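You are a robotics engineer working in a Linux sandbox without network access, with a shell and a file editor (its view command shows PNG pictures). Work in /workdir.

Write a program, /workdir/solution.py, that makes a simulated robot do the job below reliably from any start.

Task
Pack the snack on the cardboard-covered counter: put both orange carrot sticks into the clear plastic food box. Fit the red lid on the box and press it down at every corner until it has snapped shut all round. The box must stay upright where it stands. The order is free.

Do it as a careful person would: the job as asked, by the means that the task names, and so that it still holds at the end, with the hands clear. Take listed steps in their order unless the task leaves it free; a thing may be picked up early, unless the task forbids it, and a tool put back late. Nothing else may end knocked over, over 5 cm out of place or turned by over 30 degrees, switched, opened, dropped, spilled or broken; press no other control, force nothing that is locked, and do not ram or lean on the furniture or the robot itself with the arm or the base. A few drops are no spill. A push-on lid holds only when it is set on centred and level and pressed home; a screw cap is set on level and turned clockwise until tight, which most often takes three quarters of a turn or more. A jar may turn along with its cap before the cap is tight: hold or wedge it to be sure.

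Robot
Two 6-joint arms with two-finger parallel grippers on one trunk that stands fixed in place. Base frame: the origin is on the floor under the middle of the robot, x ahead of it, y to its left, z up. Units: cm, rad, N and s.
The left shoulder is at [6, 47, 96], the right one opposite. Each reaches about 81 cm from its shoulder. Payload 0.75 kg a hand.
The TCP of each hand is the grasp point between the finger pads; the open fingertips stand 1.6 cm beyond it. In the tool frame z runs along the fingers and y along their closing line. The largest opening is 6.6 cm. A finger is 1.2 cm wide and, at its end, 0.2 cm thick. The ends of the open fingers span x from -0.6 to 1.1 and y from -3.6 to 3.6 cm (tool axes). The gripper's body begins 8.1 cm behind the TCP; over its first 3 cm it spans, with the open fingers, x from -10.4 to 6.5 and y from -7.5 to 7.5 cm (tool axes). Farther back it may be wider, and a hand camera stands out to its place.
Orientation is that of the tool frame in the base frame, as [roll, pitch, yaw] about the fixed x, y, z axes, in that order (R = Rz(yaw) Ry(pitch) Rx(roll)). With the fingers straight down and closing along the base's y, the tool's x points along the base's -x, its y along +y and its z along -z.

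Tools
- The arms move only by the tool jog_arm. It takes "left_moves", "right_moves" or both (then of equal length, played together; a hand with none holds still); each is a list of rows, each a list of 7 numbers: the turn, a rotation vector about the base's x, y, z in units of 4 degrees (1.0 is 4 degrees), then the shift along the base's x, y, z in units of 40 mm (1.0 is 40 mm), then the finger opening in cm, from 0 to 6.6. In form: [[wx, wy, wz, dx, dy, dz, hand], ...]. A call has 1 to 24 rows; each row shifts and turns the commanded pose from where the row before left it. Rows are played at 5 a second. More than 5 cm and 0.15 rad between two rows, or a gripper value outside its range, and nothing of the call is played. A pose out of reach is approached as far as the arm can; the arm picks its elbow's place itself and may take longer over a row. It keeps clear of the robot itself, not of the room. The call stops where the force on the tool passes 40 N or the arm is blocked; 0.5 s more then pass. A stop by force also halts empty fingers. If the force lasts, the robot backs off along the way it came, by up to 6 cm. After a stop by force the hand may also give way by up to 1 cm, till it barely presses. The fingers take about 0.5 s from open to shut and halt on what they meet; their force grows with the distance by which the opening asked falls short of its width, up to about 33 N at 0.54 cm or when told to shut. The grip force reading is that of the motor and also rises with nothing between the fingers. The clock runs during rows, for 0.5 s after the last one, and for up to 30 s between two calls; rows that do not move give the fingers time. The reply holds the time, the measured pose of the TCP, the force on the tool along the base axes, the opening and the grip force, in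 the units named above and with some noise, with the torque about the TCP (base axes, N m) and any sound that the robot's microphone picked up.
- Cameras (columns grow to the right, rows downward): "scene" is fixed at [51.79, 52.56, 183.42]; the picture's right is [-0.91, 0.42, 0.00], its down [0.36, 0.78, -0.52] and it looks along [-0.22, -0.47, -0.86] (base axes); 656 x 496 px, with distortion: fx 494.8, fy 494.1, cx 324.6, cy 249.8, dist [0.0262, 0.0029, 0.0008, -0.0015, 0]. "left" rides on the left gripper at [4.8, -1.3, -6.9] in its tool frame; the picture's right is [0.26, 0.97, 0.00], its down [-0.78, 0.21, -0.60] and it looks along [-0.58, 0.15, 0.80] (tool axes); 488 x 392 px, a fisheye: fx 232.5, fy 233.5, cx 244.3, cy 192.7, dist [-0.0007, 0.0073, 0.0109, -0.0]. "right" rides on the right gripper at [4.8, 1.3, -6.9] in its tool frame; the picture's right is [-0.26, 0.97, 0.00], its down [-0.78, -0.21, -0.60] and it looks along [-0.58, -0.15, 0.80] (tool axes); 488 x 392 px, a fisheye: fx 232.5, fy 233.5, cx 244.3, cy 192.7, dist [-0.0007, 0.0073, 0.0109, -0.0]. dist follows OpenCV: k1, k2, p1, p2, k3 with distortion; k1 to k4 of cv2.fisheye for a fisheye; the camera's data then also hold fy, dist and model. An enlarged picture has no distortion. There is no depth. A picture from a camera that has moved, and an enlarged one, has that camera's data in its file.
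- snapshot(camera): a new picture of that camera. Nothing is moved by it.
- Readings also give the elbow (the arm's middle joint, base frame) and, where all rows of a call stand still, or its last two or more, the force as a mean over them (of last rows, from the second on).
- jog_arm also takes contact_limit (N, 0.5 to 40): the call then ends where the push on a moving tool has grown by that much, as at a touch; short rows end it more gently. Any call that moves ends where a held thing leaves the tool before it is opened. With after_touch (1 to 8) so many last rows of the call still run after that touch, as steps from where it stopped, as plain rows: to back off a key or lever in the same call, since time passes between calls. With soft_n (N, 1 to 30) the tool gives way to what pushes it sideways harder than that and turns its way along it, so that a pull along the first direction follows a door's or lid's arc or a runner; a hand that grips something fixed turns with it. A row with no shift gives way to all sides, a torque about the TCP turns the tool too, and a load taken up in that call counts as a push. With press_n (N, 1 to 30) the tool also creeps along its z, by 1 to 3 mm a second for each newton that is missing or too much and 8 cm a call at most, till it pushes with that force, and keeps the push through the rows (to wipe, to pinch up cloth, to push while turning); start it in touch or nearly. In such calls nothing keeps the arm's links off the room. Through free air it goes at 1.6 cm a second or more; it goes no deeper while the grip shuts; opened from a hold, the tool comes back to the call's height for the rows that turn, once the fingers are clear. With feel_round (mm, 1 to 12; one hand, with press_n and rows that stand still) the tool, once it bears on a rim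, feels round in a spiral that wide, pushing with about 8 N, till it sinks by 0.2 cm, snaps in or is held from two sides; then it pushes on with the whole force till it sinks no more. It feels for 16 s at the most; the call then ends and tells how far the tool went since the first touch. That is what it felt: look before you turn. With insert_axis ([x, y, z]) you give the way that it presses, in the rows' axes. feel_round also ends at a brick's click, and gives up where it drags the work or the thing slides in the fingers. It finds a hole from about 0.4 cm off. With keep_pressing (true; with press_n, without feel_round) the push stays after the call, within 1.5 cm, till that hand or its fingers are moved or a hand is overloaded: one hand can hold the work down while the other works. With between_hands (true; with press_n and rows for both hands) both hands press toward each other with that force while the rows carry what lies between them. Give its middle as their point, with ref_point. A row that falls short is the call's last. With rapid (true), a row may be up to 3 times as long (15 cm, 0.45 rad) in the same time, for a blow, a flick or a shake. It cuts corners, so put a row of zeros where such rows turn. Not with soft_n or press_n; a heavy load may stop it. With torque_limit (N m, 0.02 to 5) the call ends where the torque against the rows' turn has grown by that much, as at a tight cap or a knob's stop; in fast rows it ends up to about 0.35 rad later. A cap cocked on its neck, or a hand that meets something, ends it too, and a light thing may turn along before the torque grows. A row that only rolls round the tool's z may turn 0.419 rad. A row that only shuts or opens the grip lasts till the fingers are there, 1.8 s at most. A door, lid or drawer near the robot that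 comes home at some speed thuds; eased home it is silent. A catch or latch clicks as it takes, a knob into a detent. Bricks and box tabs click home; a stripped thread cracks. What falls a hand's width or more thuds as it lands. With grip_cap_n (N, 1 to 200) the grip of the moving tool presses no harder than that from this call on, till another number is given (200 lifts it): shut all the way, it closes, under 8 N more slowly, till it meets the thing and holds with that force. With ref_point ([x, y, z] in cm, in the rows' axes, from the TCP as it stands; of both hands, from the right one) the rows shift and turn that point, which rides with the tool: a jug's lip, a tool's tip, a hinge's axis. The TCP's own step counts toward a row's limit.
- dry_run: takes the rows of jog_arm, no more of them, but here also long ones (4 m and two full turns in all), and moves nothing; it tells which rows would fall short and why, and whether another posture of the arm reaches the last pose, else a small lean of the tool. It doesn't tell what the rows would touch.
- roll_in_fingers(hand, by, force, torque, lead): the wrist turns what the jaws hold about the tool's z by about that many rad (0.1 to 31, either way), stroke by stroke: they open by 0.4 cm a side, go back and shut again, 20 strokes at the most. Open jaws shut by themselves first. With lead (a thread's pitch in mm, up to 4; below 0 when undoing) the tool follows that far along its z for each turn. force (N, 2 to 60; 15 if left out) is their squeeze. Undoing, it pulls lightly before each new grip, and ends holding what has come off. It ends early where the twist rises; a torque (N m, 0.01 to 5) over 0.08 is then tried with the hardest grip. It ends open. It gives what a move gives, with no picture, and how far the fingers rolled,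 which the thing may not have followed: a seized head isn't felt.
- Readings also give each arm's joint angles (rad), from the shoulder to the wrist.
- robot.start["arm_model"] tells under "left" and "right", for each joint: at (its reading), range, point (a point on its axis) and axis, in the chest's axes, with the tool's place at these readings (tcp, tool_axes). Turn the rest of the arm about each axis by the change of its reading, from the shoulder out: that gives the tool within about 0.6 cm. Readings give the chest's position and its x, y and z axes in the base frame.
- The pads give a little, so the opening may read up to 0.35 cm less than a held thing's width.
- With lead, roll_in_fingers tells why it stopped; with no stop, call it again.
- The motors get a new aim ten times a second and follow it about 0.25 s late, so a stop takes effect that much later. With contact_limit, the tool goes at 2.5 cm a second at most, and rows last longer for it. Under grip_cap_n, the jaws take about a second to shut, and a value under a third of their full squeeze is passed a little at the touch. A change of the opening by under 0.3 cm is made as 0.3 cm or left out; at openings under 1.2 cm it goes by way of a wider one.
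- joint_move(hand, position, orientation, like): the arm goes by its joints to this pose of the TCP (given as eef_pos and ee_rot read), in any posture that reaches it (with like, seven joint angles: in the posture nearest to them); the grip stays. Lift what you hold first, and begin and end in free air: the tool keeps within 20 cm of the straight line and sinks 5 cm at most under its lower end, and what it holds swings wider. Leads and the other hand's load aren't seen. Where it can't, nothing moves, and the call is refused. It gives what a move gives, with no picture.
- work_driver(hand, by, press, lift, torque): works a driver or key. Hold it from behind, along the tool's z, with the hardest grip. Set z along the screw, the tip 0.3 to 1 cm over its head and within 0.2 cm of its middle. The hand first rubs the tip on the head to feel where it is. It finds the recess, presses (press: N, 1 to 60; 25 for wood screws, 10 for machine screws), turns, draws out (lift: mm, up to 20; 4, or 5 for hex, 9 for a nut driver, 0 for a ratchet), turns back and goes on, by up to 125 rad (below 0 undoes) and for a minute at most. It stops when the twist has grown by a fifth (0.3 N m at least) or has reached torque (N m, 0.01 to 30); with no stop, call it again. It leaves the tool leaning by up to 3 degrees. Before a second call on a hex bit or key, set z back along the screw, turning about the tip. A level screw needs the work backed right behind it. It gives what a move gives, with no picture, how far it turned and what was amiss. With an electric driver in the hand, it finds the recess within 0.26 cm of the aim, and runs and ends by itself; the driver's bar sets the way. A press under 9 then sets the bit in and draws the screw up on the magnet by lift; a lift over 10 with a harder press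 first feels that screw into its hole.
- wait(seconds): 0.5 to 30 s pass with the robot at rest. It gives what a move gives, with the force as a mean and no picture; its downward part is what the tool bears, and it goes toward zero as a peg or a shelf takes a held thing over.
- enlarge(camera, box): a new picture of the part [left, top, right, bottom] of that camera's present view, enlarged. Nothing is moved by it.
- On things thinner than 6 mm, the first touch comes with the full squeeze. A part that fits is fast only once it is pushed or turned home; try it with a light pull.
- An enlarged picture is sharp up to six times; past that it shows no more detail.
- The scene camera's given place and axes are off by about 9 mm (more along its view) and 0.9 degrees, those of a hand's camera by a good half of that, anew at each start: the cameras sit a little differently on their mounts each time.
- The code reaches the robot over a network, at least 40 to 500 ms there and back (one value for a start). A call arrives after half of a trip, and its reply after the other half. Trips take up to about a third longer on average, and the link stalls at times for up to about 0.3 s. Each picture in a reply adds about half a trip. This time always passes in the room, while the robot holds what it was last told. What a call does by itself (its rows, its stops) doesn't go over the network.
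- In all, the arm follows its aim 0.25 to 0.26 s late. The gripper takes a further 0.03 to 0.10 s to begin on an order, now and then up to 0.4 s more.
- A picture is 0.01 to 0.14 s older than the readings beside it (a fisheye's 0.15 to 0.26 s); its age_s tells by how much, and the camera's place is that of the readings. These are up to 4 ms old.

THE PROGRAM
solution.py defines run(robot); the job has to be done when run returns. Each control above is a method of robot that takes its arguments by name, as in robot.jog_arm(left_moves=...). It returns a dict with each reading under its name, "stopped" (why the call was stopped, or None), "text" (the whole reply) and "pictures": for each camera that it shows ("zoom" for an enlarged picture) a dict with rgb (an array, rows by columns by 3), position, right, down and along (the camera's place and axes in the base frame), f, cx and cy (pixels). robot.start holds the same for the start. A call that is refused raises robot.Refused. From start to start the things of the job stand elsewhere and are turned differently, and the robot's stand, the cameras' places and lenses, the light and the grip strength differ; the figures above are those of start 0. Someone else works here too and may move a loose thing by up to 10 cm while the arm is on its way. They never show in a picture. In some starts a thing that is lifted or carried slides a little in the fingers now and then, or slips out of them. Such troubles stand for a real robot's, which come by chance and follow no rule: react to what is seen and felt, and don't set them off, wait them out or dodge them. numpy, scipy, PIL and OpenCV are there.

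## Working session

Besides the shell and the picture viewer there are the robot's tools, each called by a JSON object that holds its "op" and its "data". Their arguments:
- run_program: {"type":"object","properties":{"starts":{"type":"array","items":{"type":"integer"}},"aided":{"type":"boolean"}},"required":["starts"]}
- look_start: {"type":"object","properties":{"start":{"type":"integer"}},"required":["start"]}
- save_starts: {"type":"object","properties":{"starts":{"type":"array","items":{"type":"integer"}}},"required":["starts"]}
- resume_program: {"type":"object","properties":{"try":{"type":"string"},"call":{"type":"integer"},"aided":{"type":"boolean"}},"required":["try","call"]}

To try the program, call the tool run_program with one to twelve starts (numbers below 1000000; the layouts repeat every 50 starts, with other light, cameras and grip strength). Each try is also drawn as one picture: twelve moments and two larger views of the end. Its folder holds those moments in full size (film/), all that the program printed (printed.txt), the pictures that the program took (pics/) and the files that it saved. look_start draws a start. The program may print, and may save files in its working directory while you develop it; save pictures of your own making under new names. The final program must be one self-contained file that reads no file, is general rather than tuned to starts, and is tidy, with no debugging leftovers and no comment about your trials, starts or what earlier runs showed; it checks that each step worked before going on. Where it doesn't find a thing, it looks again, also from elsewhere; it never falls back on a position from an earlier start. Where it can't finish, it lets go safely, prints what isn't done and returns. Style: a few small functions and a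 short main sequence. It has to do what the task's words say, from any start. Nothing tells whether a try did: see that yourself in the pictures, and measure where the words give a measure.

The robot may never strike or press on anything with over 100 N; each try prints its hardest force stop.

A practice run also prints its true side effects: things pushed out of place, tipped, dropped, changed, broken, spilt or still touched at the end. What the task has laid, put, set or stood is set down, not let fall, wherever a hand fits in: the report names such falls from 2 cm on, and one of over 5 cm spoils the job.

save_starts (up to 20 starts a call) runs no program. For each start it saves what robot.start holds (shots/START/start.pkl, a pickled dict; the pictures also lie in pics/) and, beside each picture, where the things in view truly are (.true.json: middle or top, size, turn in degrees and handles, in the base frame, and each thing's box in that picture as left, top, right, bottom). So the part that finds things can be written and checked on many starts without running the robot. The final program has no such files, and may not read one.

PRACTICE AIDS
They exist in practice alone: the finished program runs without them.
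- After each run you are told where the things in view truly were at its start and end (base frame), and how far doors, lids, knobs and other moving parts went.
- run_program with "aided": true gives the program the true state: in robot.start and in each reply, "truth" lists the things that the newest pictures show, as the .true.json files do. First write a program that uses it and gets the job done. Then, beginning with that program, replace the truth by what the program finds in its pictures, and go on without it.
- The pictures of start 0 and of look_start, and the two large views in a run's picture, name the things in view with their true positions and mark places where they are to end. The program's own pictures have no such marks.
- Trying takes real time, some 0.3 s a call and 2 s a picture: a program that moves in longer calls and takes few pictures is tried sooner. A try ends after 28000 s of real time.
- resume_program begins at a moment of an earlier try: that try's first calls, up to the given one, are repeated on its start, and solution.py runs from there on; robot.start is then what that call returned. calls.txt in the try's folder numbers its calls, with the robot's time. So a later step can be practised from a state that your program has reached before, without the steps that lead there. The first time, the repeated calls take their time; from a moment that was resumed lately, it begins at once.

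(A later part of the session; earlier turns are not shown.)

```bash
cd /workdir && cat build.sh && wc -l src/*.py solution.py && cat src/a_vision.py
```

```text
cd /workdir; cat src/a_vision.py src/b_arm.py src/c_task.py src/z_spy.py > solution.py; python3 -c "import solution"
   315 src/a_vision.py
   300 src/b_arm.py
   409 src/c_task.py
    55 src/z_spy.py
  1079 solution.py
  2158 total
"""Pack two carrot sticks into the clear box, set the red lid on it and press it shut.

Poses are 4x4 matrices in the base frame (cm). A thing's frame lies in the middle of its
top, x along its length. Things are found by templates and measured by fitting outlines.
"""
from collections import namedtuple
from itertools import product

import cv2
import numpy as np
from numpy.linalg import inv, norm
from scipy.optimize import least_squares
from scipy.spatial.transform import Rotation

COUNTER = 91.5  # height of the counter
RIM = COUNTER + 6.1  # top of the box
SEATED = 0.8  # top of the lid above the rim when it sits on the box
TIP = 1.57  # fingertips beyond the TCP
OPEN = 6.6
CELL = 0.2  # grid of the plan views


class Trouble(Exception):
    """A step that did not work."""


# ---------------------------------------------------------------- geometry

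def pose(position=(0, 0, 0), rotation=np.eye(3)):
    T = np.eye(4)
    T[:3, :3], T[:3, 3] = rotation, position
    return T


def shift(x=0, y=0, z=0):
    return pose((x, y, z))


def turn(axes, degrees):
    return pose(rotation=Rotation.from_euler(axes, degrees, degrees=True).as_matrix())


def twist(v):
    return pose(v[:3], cv2.Rodrigues(np.array(v[3:], float))[0])


def apply(T, points):
    return points @ T[:3, :3].T + T[:3, 3]


def difference(A, B):
    """Shift and rotation vector that lead from pose A to pose B, in base axes."""
    return np.r_[B[:3, 3] - A[:3, 3], cv2.Rodrigues(B[:3, :3] @ A[:3, :3].T)[0].ravel()]


def moved(T, v):
    """Pose T shifted and turned about its own origin by v, given in base axes."""
    return pose(T[:3, 3] + v[:3], twist(v)[:3, :3] @ T[:3, :3])


def raised(T, height):
    return shift(z=height) @ T


def apart(A, B):
    """Distance between two poses, seen from above."""
    return norm(A[:2, 3] - B[:2, 3])


def heading(T):
    return np.degrees(np.arctan2(T[1, 0], T[0, 0]))


def slope(T):
    return np.degrees(np.arccos(min(1, abs(T[2, 2]))))


def level(T):
    return shift(*T[:3, 3]) @ turn('z', heading(T))


def outside(points, half_length, half_width, radius):
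    """Signed distance from a rounded rectangle, seen from above."""
    q = np.abs(points[..., :2]) - [half_length - radius, half_width - radius]
    return norm(np.maximum(q, 0), axis=-1) + np.minimum(q.max(-1), 0) - radius


def ring(half_length, half_width, radius, z):
    a = np.linspace(0, np.pi / 2, 6)
    corner = np.c_[half_length + radius * (np.cos(a) - 1), half_width + radius * (np.sin(a) - 1), 0 * a + z]
    return np.vstack([corner * [x, y, 1] for x in (1, -1) for y in (1, -1)])


def block(xs, ys, zs):
    return np.array(list(product(xs, ys, zs)), float)


# parts: convex point sets; colour: the picture channel that is high inside; blur: how far off
# its edge may be seen; size: half length, half width and corner radius; tops: heights to try
Shape = namedtuple('Shape', 'name parts colour contrast blur size tops')
FLAP = block((8.3, 8.52), (-2.48, 2.48), (-0.66, -2.75))
FINGER = np.vstack([block((0, 0.98), (3.28, 3.33), [TIP]), block((-0.6, 1.68), (3.28, 4.4), [-1.5])])
CAP = np.vstack([ring(8.5 - d, 4.89 - d, 2.98 - d, z) for d, z in ((0.52, 0), (0.21, -0.11), (0, -0.35), (0, -1.8))])
FLANGE = np.vstack([ring(8.1, 4.47, 2.5, 0), ring(8.1, 4.47, 2.5, -0.35)])
TUB = np.vstack([ring(7.72, 4.09, 2.12, -0.35), ring(7.19, 3.56, 2.12, -5.65), ring(6.89, 3.26, 1.82, -6.1)])
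STICK = np.vstack([ring(5 - d, 0.585 - d, 0.3 - d, -0.55 + z * s)
                   for d, z in ((0.29, 0.54), (0.09, 0.45), (0, 0.24)) for s in (1, -1)])
LID = Shape('lid', [CAP, FLAP, FLAP * [-1, 1, 1]], 'red', 0.6, 0.1, (8.5, 4.89, 2.98), [COUNTER + 2.7, RIM + SEATED])
BOX = Shape('box', [FLANGE, TUB], 'pale', 0.06, 0.1, (8.1, 4.47, 2.5), RIM + np.array([0, 1, -1, 2, -2]))
CARROT = Shape('carrot stick', [STICK], 'orange', 0.3, 0.35, (5, 0.7, 0.2), [COUNTER + 1.1])
FINGERS = Shape('fingers', [FINGER, FINGER * [1, -1, 1]], 'dark', 0.3, 0.1, None, None)


# ---------------------------------------------------------------- pictures

def balanced(r, g, b):
    """The channels of a picture without the colour cast that shows on the cardboard."""
    cardboard = (r > 80) & (b > 0.5 * r) & (b < 0.88 * r) & (np.abs(2 * g - r - b) < 0.14 * r)
    return r, *(c * usual / np.percentile(np.append((c / r)[cardboard], usual), 40) for c, usual in ((g, 0.84), (b, 0.7)))


class View:
    """A picture with its camera's pose and the colour channels that tell things apart."""

    def __init__(self, picture, correction=np.eye(4)):
        self.picture, self.correction = picture, correction
        axes = np.c_[picture['right'], picture['down'], picture['along']]
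        self.pose = correction @ pose(picture['position'], Rotation.from_matrix(axes).as_matrix())
        self.rgb = cv2.GaussianBlur(picture['rgb'].astype(np.float32), (0, 0), 0.8)
        r, g, b = balanced(*self.rgb.transpose(2, 0, 1) + 8)
        self.colour = dict(pale=b / r, dark=1 - np.tanh((r / 110) ** 2),
                           red=np.tanh((np.minimum(r - 3 * g + 2 * b, 2 * (r - g)) - 18) / r / 0.3),
                           orange=np.clip(np.minimum(0.56 * r - b, 2 * (g - b) - 0.15 * r) / r / 0.2, 0, 1))
        white, near = np.minimum(g, b), np.ones((int(picture['f'] / 24) | 1,) * 2)
        streak = (white > 185) & (cv2.morphologyEx(white, cv2.MORPH_TOPHAT, near) > 25)
        self.colour['glare'] = np.where(streak, 0.9, self.colour['red'])
        opaque = (self.colour['red'] > 0.3) | (self.colour['orange'] > 0.3) | (r < 60)
        self.colour['pale'][cv2.dilate(np.uint8(opaque), np.ones((5, 5))) > 0] = np.nan

    def pixels(self, points):
        x, y, z = apply(inv(self.pose), points).T
        p, k = self.picture, self.picture.get('dist', np.zeros(5))
        if p.get('model') == 'fisheye':
            t = np.arctan2(np.hypot(x, y), z)
            m = t * np.polyval([*k[3::-1], 1], t * t) / (np.hypot(x, y) + 1e-9)
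        else:
            z = np.maximum(z, 1e-3)
            m = np.polyval([k[1], k[0], 1], (x * x + y * y) / (z * z)) / z
        return np.c_[p['cx'] + p['f'] * x * m, p['cy'] + p.get('fy', p['f']) * y * m]

    def scale(self, point):
        """Pixels per cm at that point."""
        return self.picture['f'] / norm(point - self.pose[:3, 3])

    def plan(self, colour, centre, half):
        """A channel laid onto the level plane through centre, and the places of its cells."""
        xs, ys = (c + np.arange(-h, h, CELL) for c, h in zip(centre, half))
        grid = np.stack(np.broadcast_arrays(xs[None], ys[:, None], centre[2]), -1)
        image = cv2.GaussianBlur(self.colour[colour], (0, 0), 0.4 * CELL * self.scale(centre))
        return sample(image, self.pixels(grid.reshape(-1, 3)).reshape(len(ys), -1, 2)), grid


def sample(image, pixels):
    u, v = np.moveaxis(pixels, -1, 0).astype(np.float32)
    return cv2.remap(image, u, v, cv2.INTER_LINEAR, borderValue=(np.nan,) * 3)


def directions(image, floor):
    """Directions of an image's slopes, with and without sign; slopes under floor fade out."""
    dy, dx = np.nan_to_num(np.gradient(image))
    dx, dy = (dx, dy) / np.sqrt(dx * dx + dy * dy + floor * floor)
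    return [dx, dy, dx * dx - dy * dy, 2 * dx * dy]


def search(view, shape, centre, half):
    """The best (pose, score) matches of a level shape's border, with its top within half of centre."""
    below, band = {'pale': (0.15, 0.25), 'red': (0.8, 1.5), 'orange': (0.5, 0.7)}[shape.colour]
    n, headings = 52, np.arange(0, 180, 4)
    image, grid = view.plan(shape.colour, np.subtract(centre, [0, 0, below]), np.add(half, n * CELL))
    layers = directions(image, 0.004) if shape is BOX else [np.nan_to_num(image)]
    cells = CELL * block(range(-n, n + 1), range(-n, n + 1), [0])[:, [1, 0, 2]]
    scores = []
    for angle in headings:
        d = outside(apply(turn('z', -angle), cells), *shape.size).reshape(2 * n + 1, -1)
        inner, outer = (d < 0) & (d > -band), (d > 0) & (d < band)
        if shape is BOX:
            kernels = [k * (inner | outer) / (inner | outer).sum() / 2 for k in directions(-d, 1e-6)]
        else:
            kernels = [inner / inner.sum() - outer / outer.sum()]
        scores.append(sum(cv2.filter2D(a, -1, k) for a, k in zip(layers, kernels))[n:-n, n:-n])
    scores, grid, found = np.array(scores), grid[n:-n, n:-n], []
    for _ in range(4 if shape is CARROT or max(half) > 20 else 2):
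        k, j, i = np.unravel_index(scores.argmax(), scores.shape)
        T = shift(*grid[j, i, :2], centre[2]) @ turn('z', headings[k])
        found.append((T, scores[k, j, i]))
        scores[:, outside(apply(inv(T), grid), *((5.5, 1.1, 1) if shape is CARROT else [max(half) / 15] * 3)) < 0] = -1
    return found


def outline(shape, T, whole_flange=False):
    """Points and directions on the silhouette, in the shape's frame; T is its pose in the camera."""
    def flat(points):
        p = apply(T, points)
        return np.float32(1000 * p[:, :2] / np.maximum(p[:, 2:], 0.5))

    hulls = [part[cv2.convexHull(flat(part), returnPoints=False)[:, 0]] for part in shape.parts]
    points, ways = [], []
    for i, hull in enumerate(hulls):
        sides = np.roll(hull, -1, 0) - hull
        ends = np.r_[0, np.cumsum(norm(sides, axis=1))]
        along = np.arange(0, ends[-1], 0.25)
        k = np.searchsorted(ends, along, 'right') - 1
        d = sides[k] / np.diff(ends)[k, None]
        p = hull[k] + d * (along - ends[k])[:, None]
        covers = [flat(h) for h in hulls[:i] + ([] if whole_flange else hulls[i + 1:])]
        seen = [all(cv2.pointPolygonTest(c, uv, False) < 0 for c in covers) for uv in flat(p).tolist()]
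        points.append(p[seen])
        ways.append(d[seen])
    return np.vstack(points), np.vstack(ways)


def edges(view, shape, T, reach):
    """For each outline point: the picture's edge within reach (cm), its normal, its weight, and if it is in view."""
    points, ways = outline(shape, inv(view.pose) @ T, shape is BOX and reach < 0.25)
    at = view.pixels(apply(T, points))
    tangent = view.pixels(apply(T, points + 0.01 * ways)) - at
    tangent /= norm(tangent, axis=1, keepdims=True) + 1e-12
    normal = tangent[:, ::-1] * [1, -1]
    scale = view.scale(T[:3, 3])
    span = int(max(2, reach * scale))
    offsets = np.arange(-span - 3, span + 4)

    def across(image):
        return np.mean([sample(image, (at + a * tangent)[:, None] + offsets[:, None] * normal[:, None])
                        for a in (-1.5, 0, 1.5)], 0)

    colour = across(view.colour[shape.colour])
    if shape is LID:  # glare can whiten the rounded edge of its top
        colour = np.where(points[:, 2:] > -0.5, across(view.colour['glare']), colour)
    drop = np.nan_to_num(colour[:, 1:-5] - colour[:, 5:-1]) / shape.contrast
    if shape.colour == 'pale':
        steep = np.nan_to_num(colour[:, 1:-3] - colour[:, 3:-1])
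        if reach >= 0.25:  # the outermost of its outlines has nothing pale beyond it
            paler = np.nan_to_num(colour[:, 6:] - np.fmin.accumulate(colour[:, :5:-1], 1)[:, ::-1])
            drop = np.minimum(drop, 1) * np.clip(1 - paler / 0.04, 0.15, 1)
    else:
        rgb = across(view.rgb)
        steep = np.nan_to_num(norm(rgb[:, 1:-3] - rgb[:, 3:-1], axis=2))
        inside, beyond = np.nan_to_num(colour[:, :-6]), np.nan_to_num(colour[:, 6:])
        drop = np.minimum(drop, 1.3) * np.clip(0.4 + 3 * inside, 0, 1) * np.clip(1 - 1.5 * beyond, 0, 1)
    a, b, c = steep[:, :-2], steep[:, 1:-1], steep[:, 2:]
    weight = np.minimum(drop, 1) * ((drop > 0.15) & (b >= a) & (b > c) & (b > 0))
    merit = weight * np.abs(b) ** 0.15 * np.exp(-0.5 * (offsets[3:-3] / span) ** 2)
    best = np.arange(len(at)), merit.argmax(1)
    offset = (offsets[3:-3] + 0.5 * (a - c) / np.minimum(a - 2 * b + c, -1e-9))[best] * (weight[best] > 0)
    return points, at + normal * offset[:, None], normal / scale, weight[best], ~np.isnan(colour).any(1)


def agreement(view, shape, T, beyond=(0, 0)):
    """How much of the outline (or of its part beyond that x and y) lies on edges in the picture, 0 to 1."""
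    points, at, normal, weight, in_view = edges(view, shape, T, 1.2 * shape.blur)
    near = np.abs(((view.pixels(apply(T, points)) - at) * normal).sum(1)) < shape.blur
    part = (np.abs(points[:, :2]) >= beyond).all(1)
    return np.sum(weight * near * part) / np.sqrt(part.sum() * max(np.sum(in_view * part), 0.4 * part.sum()) + 1)


def descend(view, shape, rough, guess, reach, doubt):
    """Fit an outline from coarse to fine, at first with the rough shape."""
    def misfit(T):
        return ((view.pixels(apply(T, points)) - at) * normal).sum(1)

    T, stiffness = guess, 1 / np.r_[doubt[:3], np.radians(doubt[3:])] ** 2
    for span in np.geomspace(reach, 1.2 * shape.blur, 9)[np.r_[0, 0, 0:9]]:
        points, at, normal, weight, _ = edges(view, shape if span < 0.25 else rough, T, span)
        for tolerance in np.maximum(shape.blur / 2, span * 0.7 ** np.arange(1, 5)):
            r = misfit(T)
            J = np.array([misfit(T @ twist(d)) - r for d in 1e-4 * np.eye(6)]) / 1e-4
            W = J * weight / (1 + (r / tolerance) ** 2) / max(shape.blur, tolerance) ** 2
            pull = W @ r + stiffness * difference(np.eye(4), inv(guess) @ T)
            T = T @ twist(-np.linalg.solve(W @ J.T + np.diag(stiffness), pull))
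    return T, agreement(view, shape, T)


def fit(view, shape, guess, reach, doubt=(3, 3, 3, 10, 10, 10)):
    """The pose whose outline matches the picture, and the quality of the match (0 to 1).

    reach: how far off the guess's outline may be (cm); doubt: its spread (cm, degrees).
    The box is clear and shows several outlines, so its flange is also tried by itself.
    """
    starts = [BOX, BOX._replace(parts=[FLANGE])] if shape is BOX else [shape]
    return max((descend(view, shape, rough, guess, reach, doubt) for rough in starts), key=lambda result: result[1])


def rate(view, shape, guess, score):
    """The fitted pose of a template match, and its merit (0 to 1)."""
    T, quality = fit(view, shape, guess, 1.2, (2, 2, 0.4 if shape is CARROT else 2, 6, 6, 6))
    if shape is BOX:  # its round corners tell it from pale slabs
        quality, score = min(quality, 2 * agreement(view, shape, T, (6.25, 2.6))), 1.6 * score
    if shape is LID:  # its flaps tell which way up it is
        quality = (quality + agreement(view, shape, T, (8, 0))) / 2
    return T, quality * min(1, 1.25 * score) / (1 + (slope(T) / (45 if shape is LID else 20)) ** 2)


def sightings(view, shape, middle, half):
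    """The likely (pose, merit) of a shape within half of middle, the best first."""
    wide, found, distinct = max(half) > 20, [], []
    ways_up = [np.eye(4), shift(z=-2.7) @ turn('x', 180)] if shape is LID and not wide else [np.eye(4)]
    for top in shape.tops[:2 if wide else None]:
        matches = search(view, shape, np.r_[middle, top], half)
        found += [rate(view, shape, guess @ way, score) for guess, score in matches if score > 0.2 for way in ways_up]
    for T, merit in sorted(found, key=lambda entry: -entry[1]):
        if all(apart(T, other) > 3 for other, _ in distinct):
            distinct.append((T, merit))
            if half[0] < 20: print('    sight', shape.name, six(T), 'm %.2f' % merit)
    return distinct
```

```bash
cd /workdir && cat src/b_arm.py
```

```text
# ---------------------------------------------------------------- arms

DOWN = turn('y', 180)
JOINTS = [0, 1, 3, 4, 5, 6]  # the reading of the third joint is a placeholder
LEVER = np.array([1, 1, 1, 8, 8, 8])  # weighs turns against shifts
BODY = np.vstack([block((-3.5, 3.5), np.linspace(-7.5, 7.5, 9), [-8.1]),  # of the gripper, with its cameras
                  block((4, 6.3), (-2.3, 2.3), (-6.3, -8.2)), block((-10.4, -6.5), (-2.5, 2.5), [-8.1])])
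HAND = np.vstack([BODY, *(block((-0.33 * s, 1 + 0.37 * s), np.multiply((-1, 1), min(0.95 + 0.49 * s, 2.6 + 0.15 * s)), [TIP - s])
                          for s in np.linspace(0, 7, 15))])  # with the fingers as they let go of a carrot stick


class Arm:
    """One arm: its kinematics, its moves and the camera on its hand."""

    def __init__(self, robot, side):
        self.robot, self.side = robot, side
        model, chest = robot.start['arm_model'][side], [0, 0, robot.start['chest position'][2]]
        self.zero, self.limits, axes, points = (np.array(model[k])[JOINTS] for k in ('at', 'range', 'axis', 'point'))
        self.axes, self.points = axes / norm(axes, axis=1, keepdims=True), points + chest
        self.home = pose(np.add(model['tcp'], chest), Rotation.from_matrix(np.transpose(model['tool_axes'])).as_matrix())
        self.limits[[2, 4], 0] = 0.6, 0.05  # keeps elbow and wrist bent
        self.shoulder = self.points[1]
        self.slack = np.array([0.002, 0.012, 0.006, 0.003, 0.003, 0.003])  # by how much each joint trails
        self.way = np.zeros(6)  # in which direction each joint last moved
        self.skew = np.eye(3)  # turns the hand as read into the hand as its camera finds it
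        self.grip, self.width, self.snapped = OPEN, 0, False
        self.aside = 0  # how far round a thing the camera goes to look at it (rad)
        self.hull, self.source = HAND, None  # the hand with what it holds, and the tool's pose to put that back
        self.read(robot.start)
        self.mount, self.mount_quality = np.eye(4), 0
        self.calibrate(robot.start['pictures'][side])

    def read(self, reply):
        position, angles = reply[self.side + '_eef_pos'], reply[self.side + '_ee_rot']
        self.reading = pose(position, Rotation.from_euler('xyz', angles).as_matrix())
        self.joints = np.array(reply[self.side + '_joint angles'])[JOINTS]
        self.opening = reply[self.side + '_opening']
        self.resting = reply[self.side + '_force'][2] > 14  # more than the joints' friction explains
        self.snapped |= 'heard: snap' in reply['text']
        return reply

    def skewed(self, T):
        return pose(T[:3, 3], self.skew @ T[:3, :3])

    @property
    def pose(self):
        return self.skewed(self.reading)

    def forward(self, joints):
        """The tool's pose and its Jacobian."""
        T, axes, points = np.eye(4), [], []
        for axis, point, angle in zip(self.axes, self.points, joints - self.zero):
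            axes.append(T[:3, :3] @ axis)
            points.append(apply(T, point))
            R = cv2.Rodrigues(axis * angle)[0]
            T = T @ pose(point - R @ point, R)
        T = T @ self.home
        return T, np.c_[np.cross(axes, T[:3, 3] - points), axes].T

    def solve(self, goal, joints, margin):
        """The joint angles next to the given ones that come nearest to goal, and the miss."""
        goal = pose(goal[:3, 3], self.skew.T @ goal[:3, :3])
        low, high = (self.limits + [margin, -margin]).T
        for _ in range(40):
            T, J = self.forward(joints)
            error, J = difference(T, goal) * LEVER, J * LEVER[:, None]
            for _ in range(2):  # the second time without the joints that run into a limit
                step = np.linalg.solve(J.T @ J + 0.1 * np.eye(6), J.T @ error)
                J = J * ~((joints <= low) & (step < 0) | (joints >= high) & (step > 0))
            joints = np.clip(joints + step / max(1, 4 * np.abs(step).max()), low, high)
            if norm(step) < 1e-4:
                break
        return joints, norm(error)

    def posture(self, goal, margin=0.15):
        """The usual joint angles for goal, and the miss."""
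        found = []
        for roll in (0, 2, -2):
            found.append(self.solve(goal, np.array([self.zero[0], 0, 1.3, 0, 1.3, roll]), margin))
            if found[-1][1] < 0.1:
                break
        return min(found, key=lambda entry: entry[1])

    def trace(self, joints, poses, stride, margin=0.05):
        """Joint angles and miss at each point of the straight ways from pose to pose."""
        path = [self.solve(poses[0], joints, -0.5)]
        for start, goal in zip(poses, poses[1:]):
            route = difference(start, goal)
            count = int(max(norm(route[:3]), 25 * norm(route[3:])) / stride) + 1
            for k in range(1, count + 1):
                path.append(self.solve(moved(start, route * k / count), path[-1][0], margin))
        return zip(*path)

    def follows(self, poses, spare):
        """Whether the tool can go straight from pose to pose, with that much of the wrist's roll to spare."""
        joints, miss = self.posture(poses[0])
        if miss > 0.1:
            return False
        path, misses = self.trace(joints, poses, 4, 0.15)
        return max(misses) < 0.3 and np.abs(path)[:, 5].max() < self.limits[5, 1] - spare

    def distance(self, T):
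        return norm(T[:2, 3] - self.shoulder[:2])

    def stretch(self, goal):
        """Distance from the shoulder to the wrist at that pose."""
        return norm((goal @ shift(z=-20))[:3, 3] - self.shoulder)

    def play(self, steps, **options):
        """Play steps (shift, turn) of the commanded pose, split to fit the limits of a row."""
        rows = []
        for step in steps:
            count = int(max(norm(step[:3]) / 4.8, norm(step[3:]) / 0.145)) + 1
            rows += [[*np.degrees(step[3:]) / 4 / count, *step[:3] / 4 / count, self.grip]] * count
        for i in range(0, len(rows), 24):
            moves = {self.side + '_moves': np.array(rows[i:i + 24]).tolist()}
            stopped = self.read(self.robot.jog_arm(**moves, **options))['stopped']
            if stopped:
                self.way = np.zeros(6)
                raise Trouble(f'the {self.side} arm was stopped: {stopped}')

    def go(self, *goals, stride=3.0, **options):
        """Move straight through goals, leading each joint by its slack; how far each falls short."""
        path, _ = self.trace(self.joints, [self.pose, *goals], stride)
        aims = [path[0] + self.way * self.slack]
        for here, there in zip(path, path[1:]):
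            self.way = np.where(np.abs(there - here) > 4e-4, np.sign(there - here), self.way)
            aims += [q + self.way * self.slack for q in ([here, there] if len(aims) == 1 else [there])]
        aims = [self.forward(q)[0] for q in aims]
        self.play([difference(a, b) for a, b in zip(aims, aims[1:])], **options)
        return (path[-1] - self.solve(self.pose, self.joints, -0.5)[0]) * self.way

    def settle(self, goal, within=0.1, stride=1.2, corrections=3):
        """Go to goal and correct until the readings show it, learning the joints' slack."""
        self.go(goal, stride=stride)
        for _ in range(corrections):
            if self.resting or norm(difference(self.pose, goal) * [1, 1, 1, 10, 10, 10]) < within:
                break
            self.slack = np.clip(self.slack + 0.4 * self.go(goal), 0.001, 0.024)

    def lifted(self, T):
        """The tool's pose, raised if need be until the hand and what it holds are above the things."""
        return raised(T, max(0, RIM + 3.5 - apply(T, self.hull)[:, 2].min()))

    def travel(self, goal, grip=None):
        """Rise above the things, cross over (by the joints if a straight way fails) and come down on goal."""
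        if self.lifted(self.pose)[2, 3] > self.pose[2, 3] + 0.5:
            self.go(self.lifted(self.pose))
        self.grip = self.grip if grip is None else grip
        route, last = [self.lifted(goal)], self.posture(self.lifted(goal), 0.05)[0]
        path, misses = self.trace(self.joints, [self.pose, *route], 4)
        if max(misses) > 1.5 or np.abs(path[-1] - last).max() > 0.3:
            steps = np.linspace(path[0], last, int(np.abs(last - path[0]).max() / 0.11) + 2)
            route = [self.lifted(self.skewed(self.forward(q)[0])) for q in steps[1:]]
        self.go(*route, goal, stride=4)

    def fingers(self, opening):
        self.grip = opening
        self.play([np.zeros(6)] * 3)

    def park(self):
        rest = shift(20, self.shoulder[1], 114) @ turn('y', -15) @ DOWN
        if apart(self.pose, rest) > 4:
            self.travel(rest, OPEN)

    def leaning(self, target, lean, bearing=None):
        """The tool at target, pointing down and away from the shoulder (or along bearing)."""
        x, y, _ = target - self.shoulder
        bearing = np.degrees(np.arctan2(y, x)) if bearing is None else bearing
        return shift(*target) @ turn('ZY', (bearing, -lean)) @ DOWN

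    def tipped(self, T, offset):
        """T, tipped outward about its origin until the arm is long enough for T @ offset."""
        axis = np.cross(T[:3, 3] - self.shoulder, [0, 0, 1])
        poses = [moved(T, np.r_[0, 0, 0, angle * axis / norm(axis)]) for angle in np.arange(0, 1.2, 0.04)]
        return next((T for T in poses if self.stretch(T @ offset) < 57.8), poses[-1])

    def face(self, T, distance, grip=None):
        """Go to where the camera sees T's origin past the fingers, with the tool turned much like T."""
        side = np.sign(self.shoulder[1])
        back = pose(-np.array([4.8, -1.3 * side, -6.9]) - distance * np.array([-0.36, 0.1 * side, 0.93]))
        self.travel(self.tipped(moved(T, np.r_[0, 0, 0, 0, 0, side * self.aside]), back) @ back, grip)

    def calibrate(self, picture):
        """Find how the camera sits on the hand from the open fingers in its picture."""
        tool, quality = fit(View(picture), FINGERS, self.reading, 1.2, (0.5, 0.5, 0.7, 0.4, 0.4, 0.4))
        if quality >= self.mount_quality:
            self.mount, self.mount_quality = inv(tool) @ self.reading, quality

    def look(self):
        self.read(self.robot.wait(seconds=0.5))
        picture = self.robot.snapshot(camera=self.side)['pictures'][self.side]
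        if self.mount_quality < 0.5 and self.opening > OPEN - 0.1:
            self.calibrate(picture)
        return View(picture, self.pose @ self.mount @ inv(self.reading))

    def locate(self, shape, guess, wanted=lambda T: True, least=0.28):
        """Find a thing around guess. Box and lid stand level on the counter, so they show how the hand is skewed."""
        for T, merit in sightings(self.look(), shape, guess[:2, 3], (13, 13)):
            if merit > least and wanted(T):
                break
        else:
            raise Trouble(f'the {self.side} camera does not find the {shape.name}')
        T = T if T[:2, 0] @ guess[:2, 0] > 0 else T @ turn('z', 180)
        if shape is CARROT:
            return level(T)
        in_hand, skew = inv(self.pose) @ T, level(T)[:3, :3] @ T[:3, :3].T @ self.skew
        if skew[2, 2] > np.cos(np.radians(13)) and (shape is BOX or T[2, 3] < RIM - 1.5):
            self.skew = skew
        elif shape is BOX:
            raise Trouble('the box does not seem to stand level')
        return self.pose @ in_hand

    def examine(self, shape, guess, wanted=lambda T: True):
        """Look at a thing from close by, and again if it was not in the middle of the picture."""
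        for _ in range(3):
            self.face(self.leaning(guess[:3, 3], -10), 25, OPEN)
            before, guess = guess, self.locate(shape, guess, wanted, 0.45 if shape is BOX else 0.35)
            if apart(before, guess) < 5:
                break
        return guess

    def close_in(self, shape, T, tools):
        """Go through tool poses given in a thing's frame, measuring the thing anew at each but the last."""
        reach, doubt = 3, (1, 1, 0.5, 2, 2, 3) if shape is CARROT else (1, 1, 1, 3, 3, 3)
        for tool in tools[:-1]:
            self.settle(T @ tool, within=0.3, stride=2)
            T, quality = fit(self.look(), shape, T, reach, doubt)
            print('  close', shape.name, six(T), '%.2f' % quality, tshort(shape.name))
            if quality < 0.4:
                raise Trouble(f'the {shape.name} is no longer where it was')
            reach, doubt = 0.6, np.multiply(doubt, 0.45)
        self.settle(T @ tools[-1])
        return T

    def approach(self, shape, T, hold, gaps):
        """Bring the opened fingers to a thing along their own direction."""
        self.travel(T @ hold @ shift(z=-gaps[0]), 3.2)
        self.close_in(shape, T, [hold @ shift(z=-gap) for gap in gaps])

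    def press(self, force, rub=None):
        """Sink straight down until the hand, or what it holds, bears with that force; then rub along a shift."""
        before, options = self.joints, dict(press_n=force, insert_axis=[0, 0, -1])
        for _ in range(4):
            height = self.pose[2, 3]
            self.play([np.zeros(6)] * 10, **options)
            if self.pose[2, 3] > height - 0.2:
                break
        self.way = np.where(np.abs(self.joints - before) > 0.004, np.sign(self.joints - before), self.way)
        if rub is not None:
            self.go(shift(*rub) @ self.pose, stride=0.15, **options)

    def take(self, shape, hold, width):
        """Grip the thing between the fingers, where it has that width, and lift it."""
        self.hull = np.vstack([HAND, apply(inv(hold), np.vstack(shape.parts))])
        self.source, self.width = self.pose, width
        self.fingers(0)
        print('  gripped', self.opening, self.pose[2, 3], tshort(shape.name))
        self.go(raised(self.pose, 4), stride=1.5)
        self.check_grip(shape)

    def check_grip(self, shape):
        if abs(self.opening - self.width) > 0.25:
            raise Trouble(f'the {shape.name} is not held properly')

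    def let_go(self, opening):
        self.hull, self.source = HAND, None
        self.fingers(opening)

    def release(self, opening):
        """Open the fingers and draw them back without lifting what lies between them."""
        self.let_go(opening)
        self.go(raised(self.pose @ shift(z=-2), -0.4), self.pose @ shift(z=-5), stride=1)

    def set_down(self, tool):
        """Lower what the hand holds onto the counter, which it meets at about that pose of the tool."""
        if apart(self.pose, tool) > 1.5:
            self.travel(raised(tool, 1.5))
        self.settle(raised(tool, 1.5))
        self.press(4)

    def watch(self, box):
        """Aim the camera at the box from the side; a function that takes enlarged pictures in the box's frame."""
        self.face(self.leaning(box[:3, 3], 27, -94 * np.sign(self.shoulder[1])), 31, OPEN)
        box = self.locate(BOX, box)
        view = self.look()
        corners = view.pixels(apply(box, block((-10.5, 10.5), (-6.5, 6.5), (-6, 6))))
        frame = np.clip([corners.min(0), corners.max(0)], 0, view.rgb.shape[1::-1]).astype(int).ravel().tolist()

        def zoom(origin):
            picture = self.robot.enlarge(camera=self.side, box=frame)['pictures']['zoom']
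            return View(picture, inv(origin) @ view.correction)

        box, quality = fit(zoom(np.eye(4)), BOX, box, 0.8)
        print('  watch', six(box), '%.2f' % quality)
        if quality < 0.5:
            raise Trouble(f'the {self.side} camera does not see the box clearly')
        return lambda: zoom(box)
```

```bash
cd /workdir && cat src/c_task.py
```

```text
# ---------------------------------------------------------------- plans

FLOOR = -5.95  # inside bottom of the box, from its rim


def room_around(box, points):
    """How far points keep from the box."""
    p = apply(inv(box), points)
    return np.maximum(outside(p, *BOX.size), p[:, 2])


def room_within(p):
    """How far points in the box's frame that reach into it keep from its walls."""
    wall = outside(p, 7.55, 3.95, 2) - 0.09 * np.minimum(p[:, 2], 0)
    gaps = np.array([-wall, p[:, 2] + 0.5 * np.maximum(wall - 1.5, 0)])
    return norm(np.maximum(gaps, 0), axis=0) + np.minimum(gaps.max(0), 0)


def plan_stick(arm, stick, box, goal, floor, fixed_hold=None):
    """The tool in the stick's frame, and the stick in the frame of a box at goal, as near to floor as can be."""
    def poses(x, ends):
        along, roll, pitch, u, v, height, *angles = x
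        hold = (shift(along, 0, 0.028 * abs(roll) + 0.009 * abs(pitch) - 1.1) @ turn('XYZ', (roll, pitch, ends[0]))
                @ DOWN @ shift(-0.5, 0, -TIP))
        laid = shift(u, v, floor + 0.55 + height) @ turn('ZYX', np.add(angles, [ends[1], 0, 0])) @ shift(z=0.55)
        return hold if fixed_hold is None else fixed_hold, laid

    def misfit(x, ends):
        hold, laid = poses(x, ends)
        pick, place = stick @ hold, goal @ laid @ hold
        body = apply(pick, BODY)
        taking = np.r_[57.6 - arm.stretch(pick), 4 - abs(x[0]), 2.8 - abs(x[2]) / 10, room_around(box, apply(pick, HAND)) - 1,
                       body[:, 2] - COUNTER - np.clip(body[:, 0] - stick[0, 3] + 6, 2, 6)]
        laying = np.r_[57.9 - arm.stretch(place), 59.6 - arm.stretch(raised(place, 6 - x[5])), 3.5 - x[5],
                       room_within(apply(laid @ hold, HAND)) - 0.6, room_within(apply(laid, STICK[::5])) - 0.6,
                       apply(laid, np.vstack([apply(hold, HAND), STICK[::5]]))[:, 2] - floor + 0.1]
        return np.r_[x / scales, 10 * np.minimum(np.r_[taking * (fixed_hold is None), laying], 0)]

    scales, plans = np.array([4, 5, 30, 2, 2, 0.4, 15, 25, 25]), []
    for ends in product((0, 180) if fixed_hold is None else [0], (0, 180)):
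        result = least_squares(misfit, 0.1 * scales, method='lm', x_scale=scales, max_nfev=600, args=[ends])
        hold, laid = poses(result.x, ends)
        joints, misses = zip(arm.posture(stick @ hold), arm.posture(goal @ laid @ hold))
        if max(misses) < 0.6 and result.fun[len(scales):].min() > -8:
            plans.append((result.cost + 10 * sum(misses) + 0.2 * sum(q[5] ** 2 for q in joints), hold, laid))
            print('  stick plan %.1f' % plans[-1][0], result.x, result.fun[9:].min() / 10)
    if not plans:
        raise Trouble(f'the {arm.side} arm finds no way to lay the carrot stick in the box')
    return min(plans, key=lambda plan: plan[0])[1:]


def lid_hold(swing, along, flip):
    """The tool in the lid's frame, pinching its -y side between the rim's top and the skirt's lower edge."""
    return (shift(along, -3.7, 0) @ turn('x', 53) @ DOWN @ shift(0, -0.95, 0.55 - 0.5 * abs(np.sin(np.radians(swing))))
            @ turn('YZ', (swing, flip)) @ shift(-0.5, 0, -TIP))


def hooking(arm, box):
    """The lid's way onto the box, in the box's frame: tilted, it is hooked over one end, then over the far side."""
    end = np.sign(apply(inv(box), arm.shoulder)[0])
    stages = [(0.6, 0.8, 4.6, 10, 5), (0.6, 0.8, 3, 10, 5), (-0.1, 0.8, 3, 10, 5), (-0.5, 0.8, 2.2, 10, 0),
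              (-0.45, -0.15, 2.1, 10, 0), (-0.45, -0.6, 1.75, 9.5, 0)]
    return [shift(end * x, y, z) @ turn('xy', (-tilt, end * dip)) for x, y, z, tilt, dip in stages]


def passable(arm, tools, box, spare=0.1):
    """Whether the tool can go straight from pose to pose, with its body clear of box and counter."""
    body = np.vstack([apply(T, BODY) for T in tools])
    return (max(map(arm.stretch, tools)) < 58.2 and room_around(box, body).min() > 2
            and body[:, 2].min() > COUNTER - 1 and arm.follows(tools, spare))


def plan_lid(arm, lid, goal, box):
    """The plainest way to move the lid to goal: both poses, turned end for end as needed, and the hold."""
    ways = product((0, 10, -10, 20, -20, 28, -28), (0, 2, -2, 3.5, -3.5), (180, 0), (0, 180), (0, 180))
    ways = sorted(ways, key=lambda way: abs(way[0]) / 5 + abs(way[1]) + (way[2] == 0))
    for (straight, spare), (swing, along, flip, *ends) in product([(True, 0.4), (False, 0.4), (False, 0.1)], ways):
        hold, start, end = lid_hold(swing, along, flip), lid @ turn('z', ends[0]), goal @ turn('z', ends[1])
        over = end @ hooking(arm, end)[0] @ hold
        tools = [start @ hold @ shift(z=-5), start @ hold, raised(start @ hold, 9), raised(over, 3), over, end @ hold]
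        if all(passable(arm, part, box, spare) for part in ([tools] if straight else [tools[:2], tools[3:]])):
            print('  lid plan', swing, along, flip, ends, straight, spare)
            return start, end, hold
    raise Trouble(f'the {arm.side} arm finds no way to hold the lid')


# ---------------------------------------------------------------- steps

def sticks_in(view, box):
    """The orange area in the box, counted in carrot sticks."""
    orange, cells = view.plan('orange', raised(box, FLOOR + 0.6)[:3, 3], (9, 9))
    return np.sum((orange > 0.5) & (outside(apply(inv(box), cells), *BOX.size) < 0)) * CELL ** 2 / 14


def take_stick(arm, stick, hold):
    """Grip a carrot stick with the fingertips on the counter, which tells its height best."""
    arm.approach(CARROT, stick, raised(hold, 1), (7, 1.8, 0))
    arm.press(3)
    arm.take(CARROT, hold, 1.12)


def see_box_below(view, box):
    """Measure the partly hidden box; a fit to one of its inner outlines shows by a wrong height."""
    sight = (box - view.pose)[:3, 3]
    guesses = box, shift(*sight * (RIM - box[2, 3]) / sight[2]) @ box
    fits = [fit(view, BOX, guess, 1.1, (0.5, 0.5, 0.15, 0.5, 0.5, 0.7)) for guess in guesses]
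    for box, quality in sorted(fits, key=lambda entry: -entry[1]):
        print('  close box', six(box), '%.2f' % quality, tshort('box'))
        if quality > 0.23 and abs(box[2, 3] - RIM) < 1.2:
            return box
    raise Trouble('the box is no longer where it was')


def lay_stick(arm, stick, box, floor):
    """Pick up a carrot stick and lay it in the box, at the height of floor."""
    hold, laid = plan_stick(arm, stick, box, box, floor)
    take_stick(arm, stick, hold)
    aim = pose(box[:3, 3], (box @ laid @ hold)[:3, :3])
    arm.face(min((aim @ shift(-2, aside) for aside in (10, -10)), key=arm.distance), 24)
    box = arm.locate(BOX, box)
    held, quality = fit(arm.look(), CARROT, arm.pose @ inv(hold), 2, (1.5, 0.2, 0.3, 3, 6, 3))
    print('  held', six(hold @ inv(arm.pose) @ held), '%.2f' % quality, arm.opening, tshort('carrot stick'))
    if quality < 0.2:
        raise Trouble('the carrot stick is not seen in the fingers')
    hold, laid = plan_stick(arm, stick, box, box, floor, inv(held) @ arm.pose)
    arm.travel(box @ raised(laid @ hold, 9))
    arm.settle(box @ raised(laid @ hold, 9), within=0.3, corrections=1)
    arm.settle(see_box_below(arm.look(), box) @ laid @ hold)
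    print('  laid', arm.opening, arm.resting, tshort('carrot stick'), tshort('food box'))
    arm.check_grip(CARROT)
    arm.let_go(1.65)
    print('  opened', arm.opening, tshort('carrot stick'), tshort('food box'))
    if arm.opening < 1.55:  # fingers that jam between the walls would lift the box
        arm.fingers(0)
        arm.go(raised(arm.pose, 1))
        arm.fingers(1.65)
        print('! jammed', arm.opening, tshort('carrot stick'), tshort('food box'))
    arm.go(arm.pose @ shift(z=-10), stride=1.5)


def pass_stick(arm, stick, box):
    """Set a carrot stick down beside the box, where the other arm reaches it; its new pose."""
    x, y, _ = arm.shoulder - box[:3, 3]
    spot = shift(*box[:2, 3], stick[2, 3] + 4.85) @ turn('z', np.degrees(np.arctan2(y, x)) + 90) @ shift(y=-13.5)
    hold, laid = plan_stick(arm, stick, box, spot, FLOOR)
    take_stick(arm, stick, hold)
    arm.set_down(spot @ laid @ hold)
    arm.release(3.6)
    return level(spot @ laid)


def take_lid(arm, lid, hold, width=1.93):
    arm.approach(LID, lid, hold, (7, 2.5, 1, 0))
    arm.take(LID, hold, width)


def move_by_flap(arm, lid, goals, tilt, box):
    """Take a lid that lies on its back by an end flap and bring it to one of the goals; whether one is in reach."""
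    for goal, end, side in product(goals, (1, -1), (1, -1)):
        hold = shift(8.35 * end, -0.4 * side, -1.9) @ turn('XZ', (tilt * side, -90 * side)) @ shift(-0.5, 0, -TIP)
        ways = [[T @ hold @ shift(z=-6), T @ hold, raised(T @ hold, 8)] for T in (lid, goal)]
        if room_around(box, apply(goal, CAP)).min() > 3 and all(passable(arm, way, box) for way in ways):
            print('  flip plan', six(goal), end, side)
            take_lid(arm, lid, hold, 0.3)
            arm.set_down(goal @ hold)
            return True
    return False


def turn_lid_over(arm, lid, spot, box):
    """Lean the lid on its side at spot and let it down onto its flaps; if it is hemmed in, only move it to spot."""
    places = [shift(spot[0, 3], spot[1, 3] + aside * np.sign(spot[1, 3] - box[1, 3]), COUNTER) for aside in (0, 4, 8)]
    leaning = [T @ shift(6, 0, 5.2) @ turn('ZX', (90 * side, 63 * side)) for T in places for side in (1, -1)]
    lying = [T @ turn('ZX', (90 * side, 180)) for T in places for side in (1, -1)]
    if move_by_flap(arm, lid, leaning, 44, box):
        arm.let_go(2.4)
        arm.go(shift(x=-10) @ arm.pose, stride=1)
    elif move_by_flap(arm, lid, lying, 0, box):
        arm.release(3.6)


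def see_lid(view, guess, reach):
    lid, quality = fit(view, LID, guess, reach, reach * np.array([1, 1, 1, 3, 3, 3]))
    print('  see', six(lid), '%.2f' % quality, true_on(), SPY.n)
    if quality < 0.5:
        raise Trouble('the lid is not seen above the box')
    return lid


def hook_lid(arm, zoom, box, held):
    """Steer the held lid onto the box by the other hand's pictures; its pose in the box's frame."""
    way = hooking(arm, box)
    arm.travel(box @ raised(way[0], 1.4) @ inv(held))
    arm.check_grip(LID)
    view = zoom()
    lid = see_lid(view, inv(box) @ arm.pose @ held, 2.5)
    seen, quality = fit(view, BOX, np.eye(4), 0.6, (0.3, 0.3, 0.02, 0.1, 0.1, 1))
    print('  box', six(seen), '%.2f' % quality)
    if quality < 0.3 or apart(seen, np.eye(4)) > 0.3:
        raise Trouble('the box is no longer where it was')
    for goal, within, corrections in zip(way, (0.4, 0.22, *[np.inf] * 4), (3, 3, 1, 1, 1, 0)):
        print('  goal', six(goal))
        for _ in range(6):
            before = arm.pose @ held
            arm.settle(before @ inv(lid) @ goal @ inv(held), 0.08, 0.7, corrections)
            lid = see_lid(zoom(), lid @ inv(before) @ arm.pose @ held, 0.8)
            if norm(difference(lid, goal) * [1, 1, 0.4, 4, 4, 6]) < within:
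                break
        if norm(difference(lid, goal) * [0.5, 0.5, 1, 8, 15, 10]) > 0.9:
            raise Trouble('the lid has caught on the box')
    return lid


def press(arm, lid, x, y, force, rub=None):
    """Press down on a point of the lid with the shut fingertips; the lid's pose."""
    tip = shift(-1, 0, -TIP)
    above = arm.tipped(arm.leaning(apply(lid, np.array([x, y, 4.5])), 15), tip) @ tip
    arm.travel(above, 0)
    lid = arm.close_in(LID, lid, [raised(inv(lid) @ above, height) for height in (0, -3.9)])
    arm.press(force, rub)
    print('  pressed', x, y, six(inv(lid) @ arm.pose @ shift(1, 0, TIP)), SPY.last[arm.side + '_force'], tshort('lid'), tshort('food box'))
    arm.go(raised(arm.pose, 5), stride=1.5)
    return lid


def level_lid(arm, zoom, box):
    """Rub the lid toward where it still rests on the rim, until it has dropped in all round."""
    lid = see_lid(zoom(), shift(z=SEATED + 0.3), 1.2)
    for length in (0.7, 0.9, 1.1):
        if 2.3 < slope(lid) < 10:
            rub = length * lid[:3, :2] @ lid[2, :2] / norm(lid[2, :2])
            press(arm, box @ lid, 0, 0, 1.5, box[:2, :3] @ rub)
            lid = see_lid(zoom(), shift(*rub / 2) @ lid, 1.2)
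            print('! rubbed', six(lid), true_on(), tshort('food box'))
    if slope(lid) > 2.3 or lid[2, 3] > SEATED + 0.7:
        raise Trouble('the lid does not sit level on the box')


def slide_back(arm, lid, stand):
    """Draw the shut box toward where it stood, pressing behind its middle so that it does not tip; the lid's pose."""
    way = (stand - lid)[:2, 3] / apart(lid, stand)
    length = min(apart(lid, stand), 4)
    lid = press(arm, lid, *-2 * way @ lid[:2, :2], 6, length * way)
    return arm.examine(LID, shift(*length * way) @ lid)


class Job:
    """The steps of the job, and what is known so far."""

    def __init__(self, robot):
        self.robot, self.arms = robot, [Arm(robot, 'left'), Arm(robot, 'right')]
        self.box = self.witness = None  # the box, and the arm that last measured it
        self.stand = None  # where the box stood before the lid touched it
        self.lid_spot = None  # where the lid last lay on the counter
        self.stick = None  # the carrot stick whose turn it is
        self.packed, self.seated = 0, False

    def call(self, T, *goals):
        """The arm that best reaches T, and the goals too if it can; the other one makes way."""
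        arm, other = sorted(self.arms, key=lambda arm: max([arm.distance(T) + 4, *map(arm.distance, goals)]))
        other.park()
        return arm

    def overviews(self):
        """Pictures of the work area: from the fixed camera, then from both hands."""
        for arm in self.arms:
            arm.park()
        yield View(self.robot.snapshot(camera='scene')['pictures']['scene'])
        for y in (12, -12, 35, -35):
            arm = self.call(shift(y=y))
            arm.face(arm.leaning(np.array([42, y, COUNTER]), 0), 36, OPEN)
            yield arm.look()

    def guesses(self, shape):
        known = self.box if shape is BOX else self.stick if shape is CARROT else None
        if known is not None:
            yield known
        for view in self.overviews():
            yield from [level(T) for T, merit in sightings(view, shape, (42, 4), (22, 46)) if merit > 0.1][:4]

    def find(self, shape, wanted=lambda T: True):
        """Look for a thing and measure it from close by; the arm that did, and the thing's pose."""
        for guess in filter(wanted, self.guesses(shape)):
            try:
                goal = self.box if shape is CARROT or self.lid_spot is None else self.lid_spot
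                arm = self.call(guess, guess if shape is BOX else goal)
                print('find', shape.name, six(guess), arm.side, SPY.n, SPY.t)
                if shape is not BOX and arm is not self.witness and not self.on_box(shape, guess):
                    self.box, self.witness = arm.examine(BOX, self.box), arm
                T = arm.examine(shape, guess, wanted)
                print('  found', six(T), tshort(shape.name), 'skew', six(pose(rotation=arm.skew))[3:])
                return arm, T
            except Trouble as trouble:
                print('!', trouble)
        raise Trouble(f'no {shape.name} is found')

    def on_box(self, shape, T):
        return outside(apply(inv(self.box), T[:3, 3]), *BOX.size) < shape.size[1] - 0.9

    def pack_stick(self):
        """Put one carrot stick into the box; True once both are seen in it."""
        self.witness, self.box = self.find(BOX)
        seen = sticks_in(self.witness.look(), self.box)
        print('! sticks seen %.2f' % seen, self.packed, SPY.t)
        self.packed = max(self.packed, int(seen > 0.3))
        if seen > (0.7 if self.packed >= 2 else 1.7):  # one may lie on the other
            return True
        try:
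            arm, self.stick = self.find(CARROT, lambda T: not self.on_box(CARROT, T))
        except Trouble:
            if seen > 1.15 or self.packed >= 2:  # none is left outside, and the box's wall may hide them
                return True
            raise
        if arm.distance(self.box) > 66.5:
            self.stick = pass_stick(arm, self.stick, self.box)
        else:
            lay_stick(arm, self.stick, self.box, FLOOR + (1.1 if self.packed else 0.2))
            self.stick, self.packed = None, self.packed + 1
        return False

    def seat_lid(self):
        """Set the lid on the box; a lid that lies on it askew is first taken off again."""
        arm, lid = self.find(LID)
        if lid[2, 2] < 0:
            turn_lid_over(arm, lid, lid if self.lid_spot is None else self.lid_spot, self.box)
            raise Trouble('the lid lay on its back')
        if self.on_box(LID, lid) and self.lid_spot is not None:
            lid, spot, hold = plan_lid(arm, lid, self.lid_spot, self.box)
            take_lid(arm, lid, hold)
            arm.source = spot @ hold
            raise Trouble('the lid did not sit right')
        self.lid_spot = level(lid)
        lid, box, hold = plan_lid(arm, lid, self.box, self.box)
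        zoom = self.arms[arm is self.arms[0]].watch(box)
        take_lid(arm, lid, hold)
        hook_lid(arm, zoom, box, inv(hold))
        self.stand = box if self.stand is None else self.stand
        for listener in self.arms:
            listener.snapped = False
        arm.release(4.3)
        level_lid(arm, zoom, box)
        self.seated = True

    def snapped(self):
        """Whether a snap has been heard since the lid was set on."""
        return self.stand is not None and any(arm.snapped for arm in self.arms)

    def shut_lid(self):
        """Press the lid until it snaps, slide the box back if it has crept, and press at every corner."""
        arm = self.call(self.box)
        lid = arm.examine(LID, raised(self.box, SEATED))
        for force in (12, 20, 26):
            if not self.snapped():
                lid = press(arm, lid, 0, 0, force)
        if self.snapped() and apart(lid, self.stand) > 2.5:
            lid = slide_back(arm, lid, self.stand)
        for x, y in ((1, 1), (-1, -1), (1, -1), (-1, 1)):
            lid = press(arm, lid, 5.2 * x, 1.8 * y, 8)
        if not self.snapped():
            self.seated = False
            raise Trouble('the lid does not snap')

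    def close_box(self):
        if not (self.seated or self.snapped()):
            self.seat_lid()
        self.shut_lid()
        return True

    def clear(self):
        """Set down what is held and take the hands away."""
        self.witness = None
        for arm in self.arms * 2:
            try:
                if arm.source is not None and arm.opening > 0.1:
                    arm.set_down(arm.source)
                    arm.release(3.6)
                elif arm.lifted(arm.pose)[2, 3] > arm.pose[2, 3] + 1:
                    arm.go(arm.pose @ shift(z=-4), stride=1.5)
                arm.hull, arm.source = HAND, None
                arm.park()
            except (Trouble, self.robot.Refused) as trouble:
                print('!', trouble)

    def persist(self, step, tries=9):
        """Repeat a step until it tells that it is done; after a failure the cameras look from elsewhere."""
        failures = 0
        for _ in range(tries):
            for arm in self.arms:
                arm.aside = (0, -0.22, 0.15)[failures % 3]
            try:
                if step():
                    return True
            except (Trouble, self.robot.Refused) as trouble:
                print('!', trouble, SPY.n, SPY.t)
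                failures += 1
                self.clear()
        return False


def run(robot):
    job = Job(robot)
    if not job.persist(job.pack_stick):
        print('! Not done: the carrot sticks are not both in the box, and the lid is not on.')
    elif not job.persist(job.close_box):
        print('! Not done: the lid is not', 'pressed at every corner.' if job.snapped() else 'shut on the box.')
    job.clear()
    print('! end', SPY.n, SPY.t)
```

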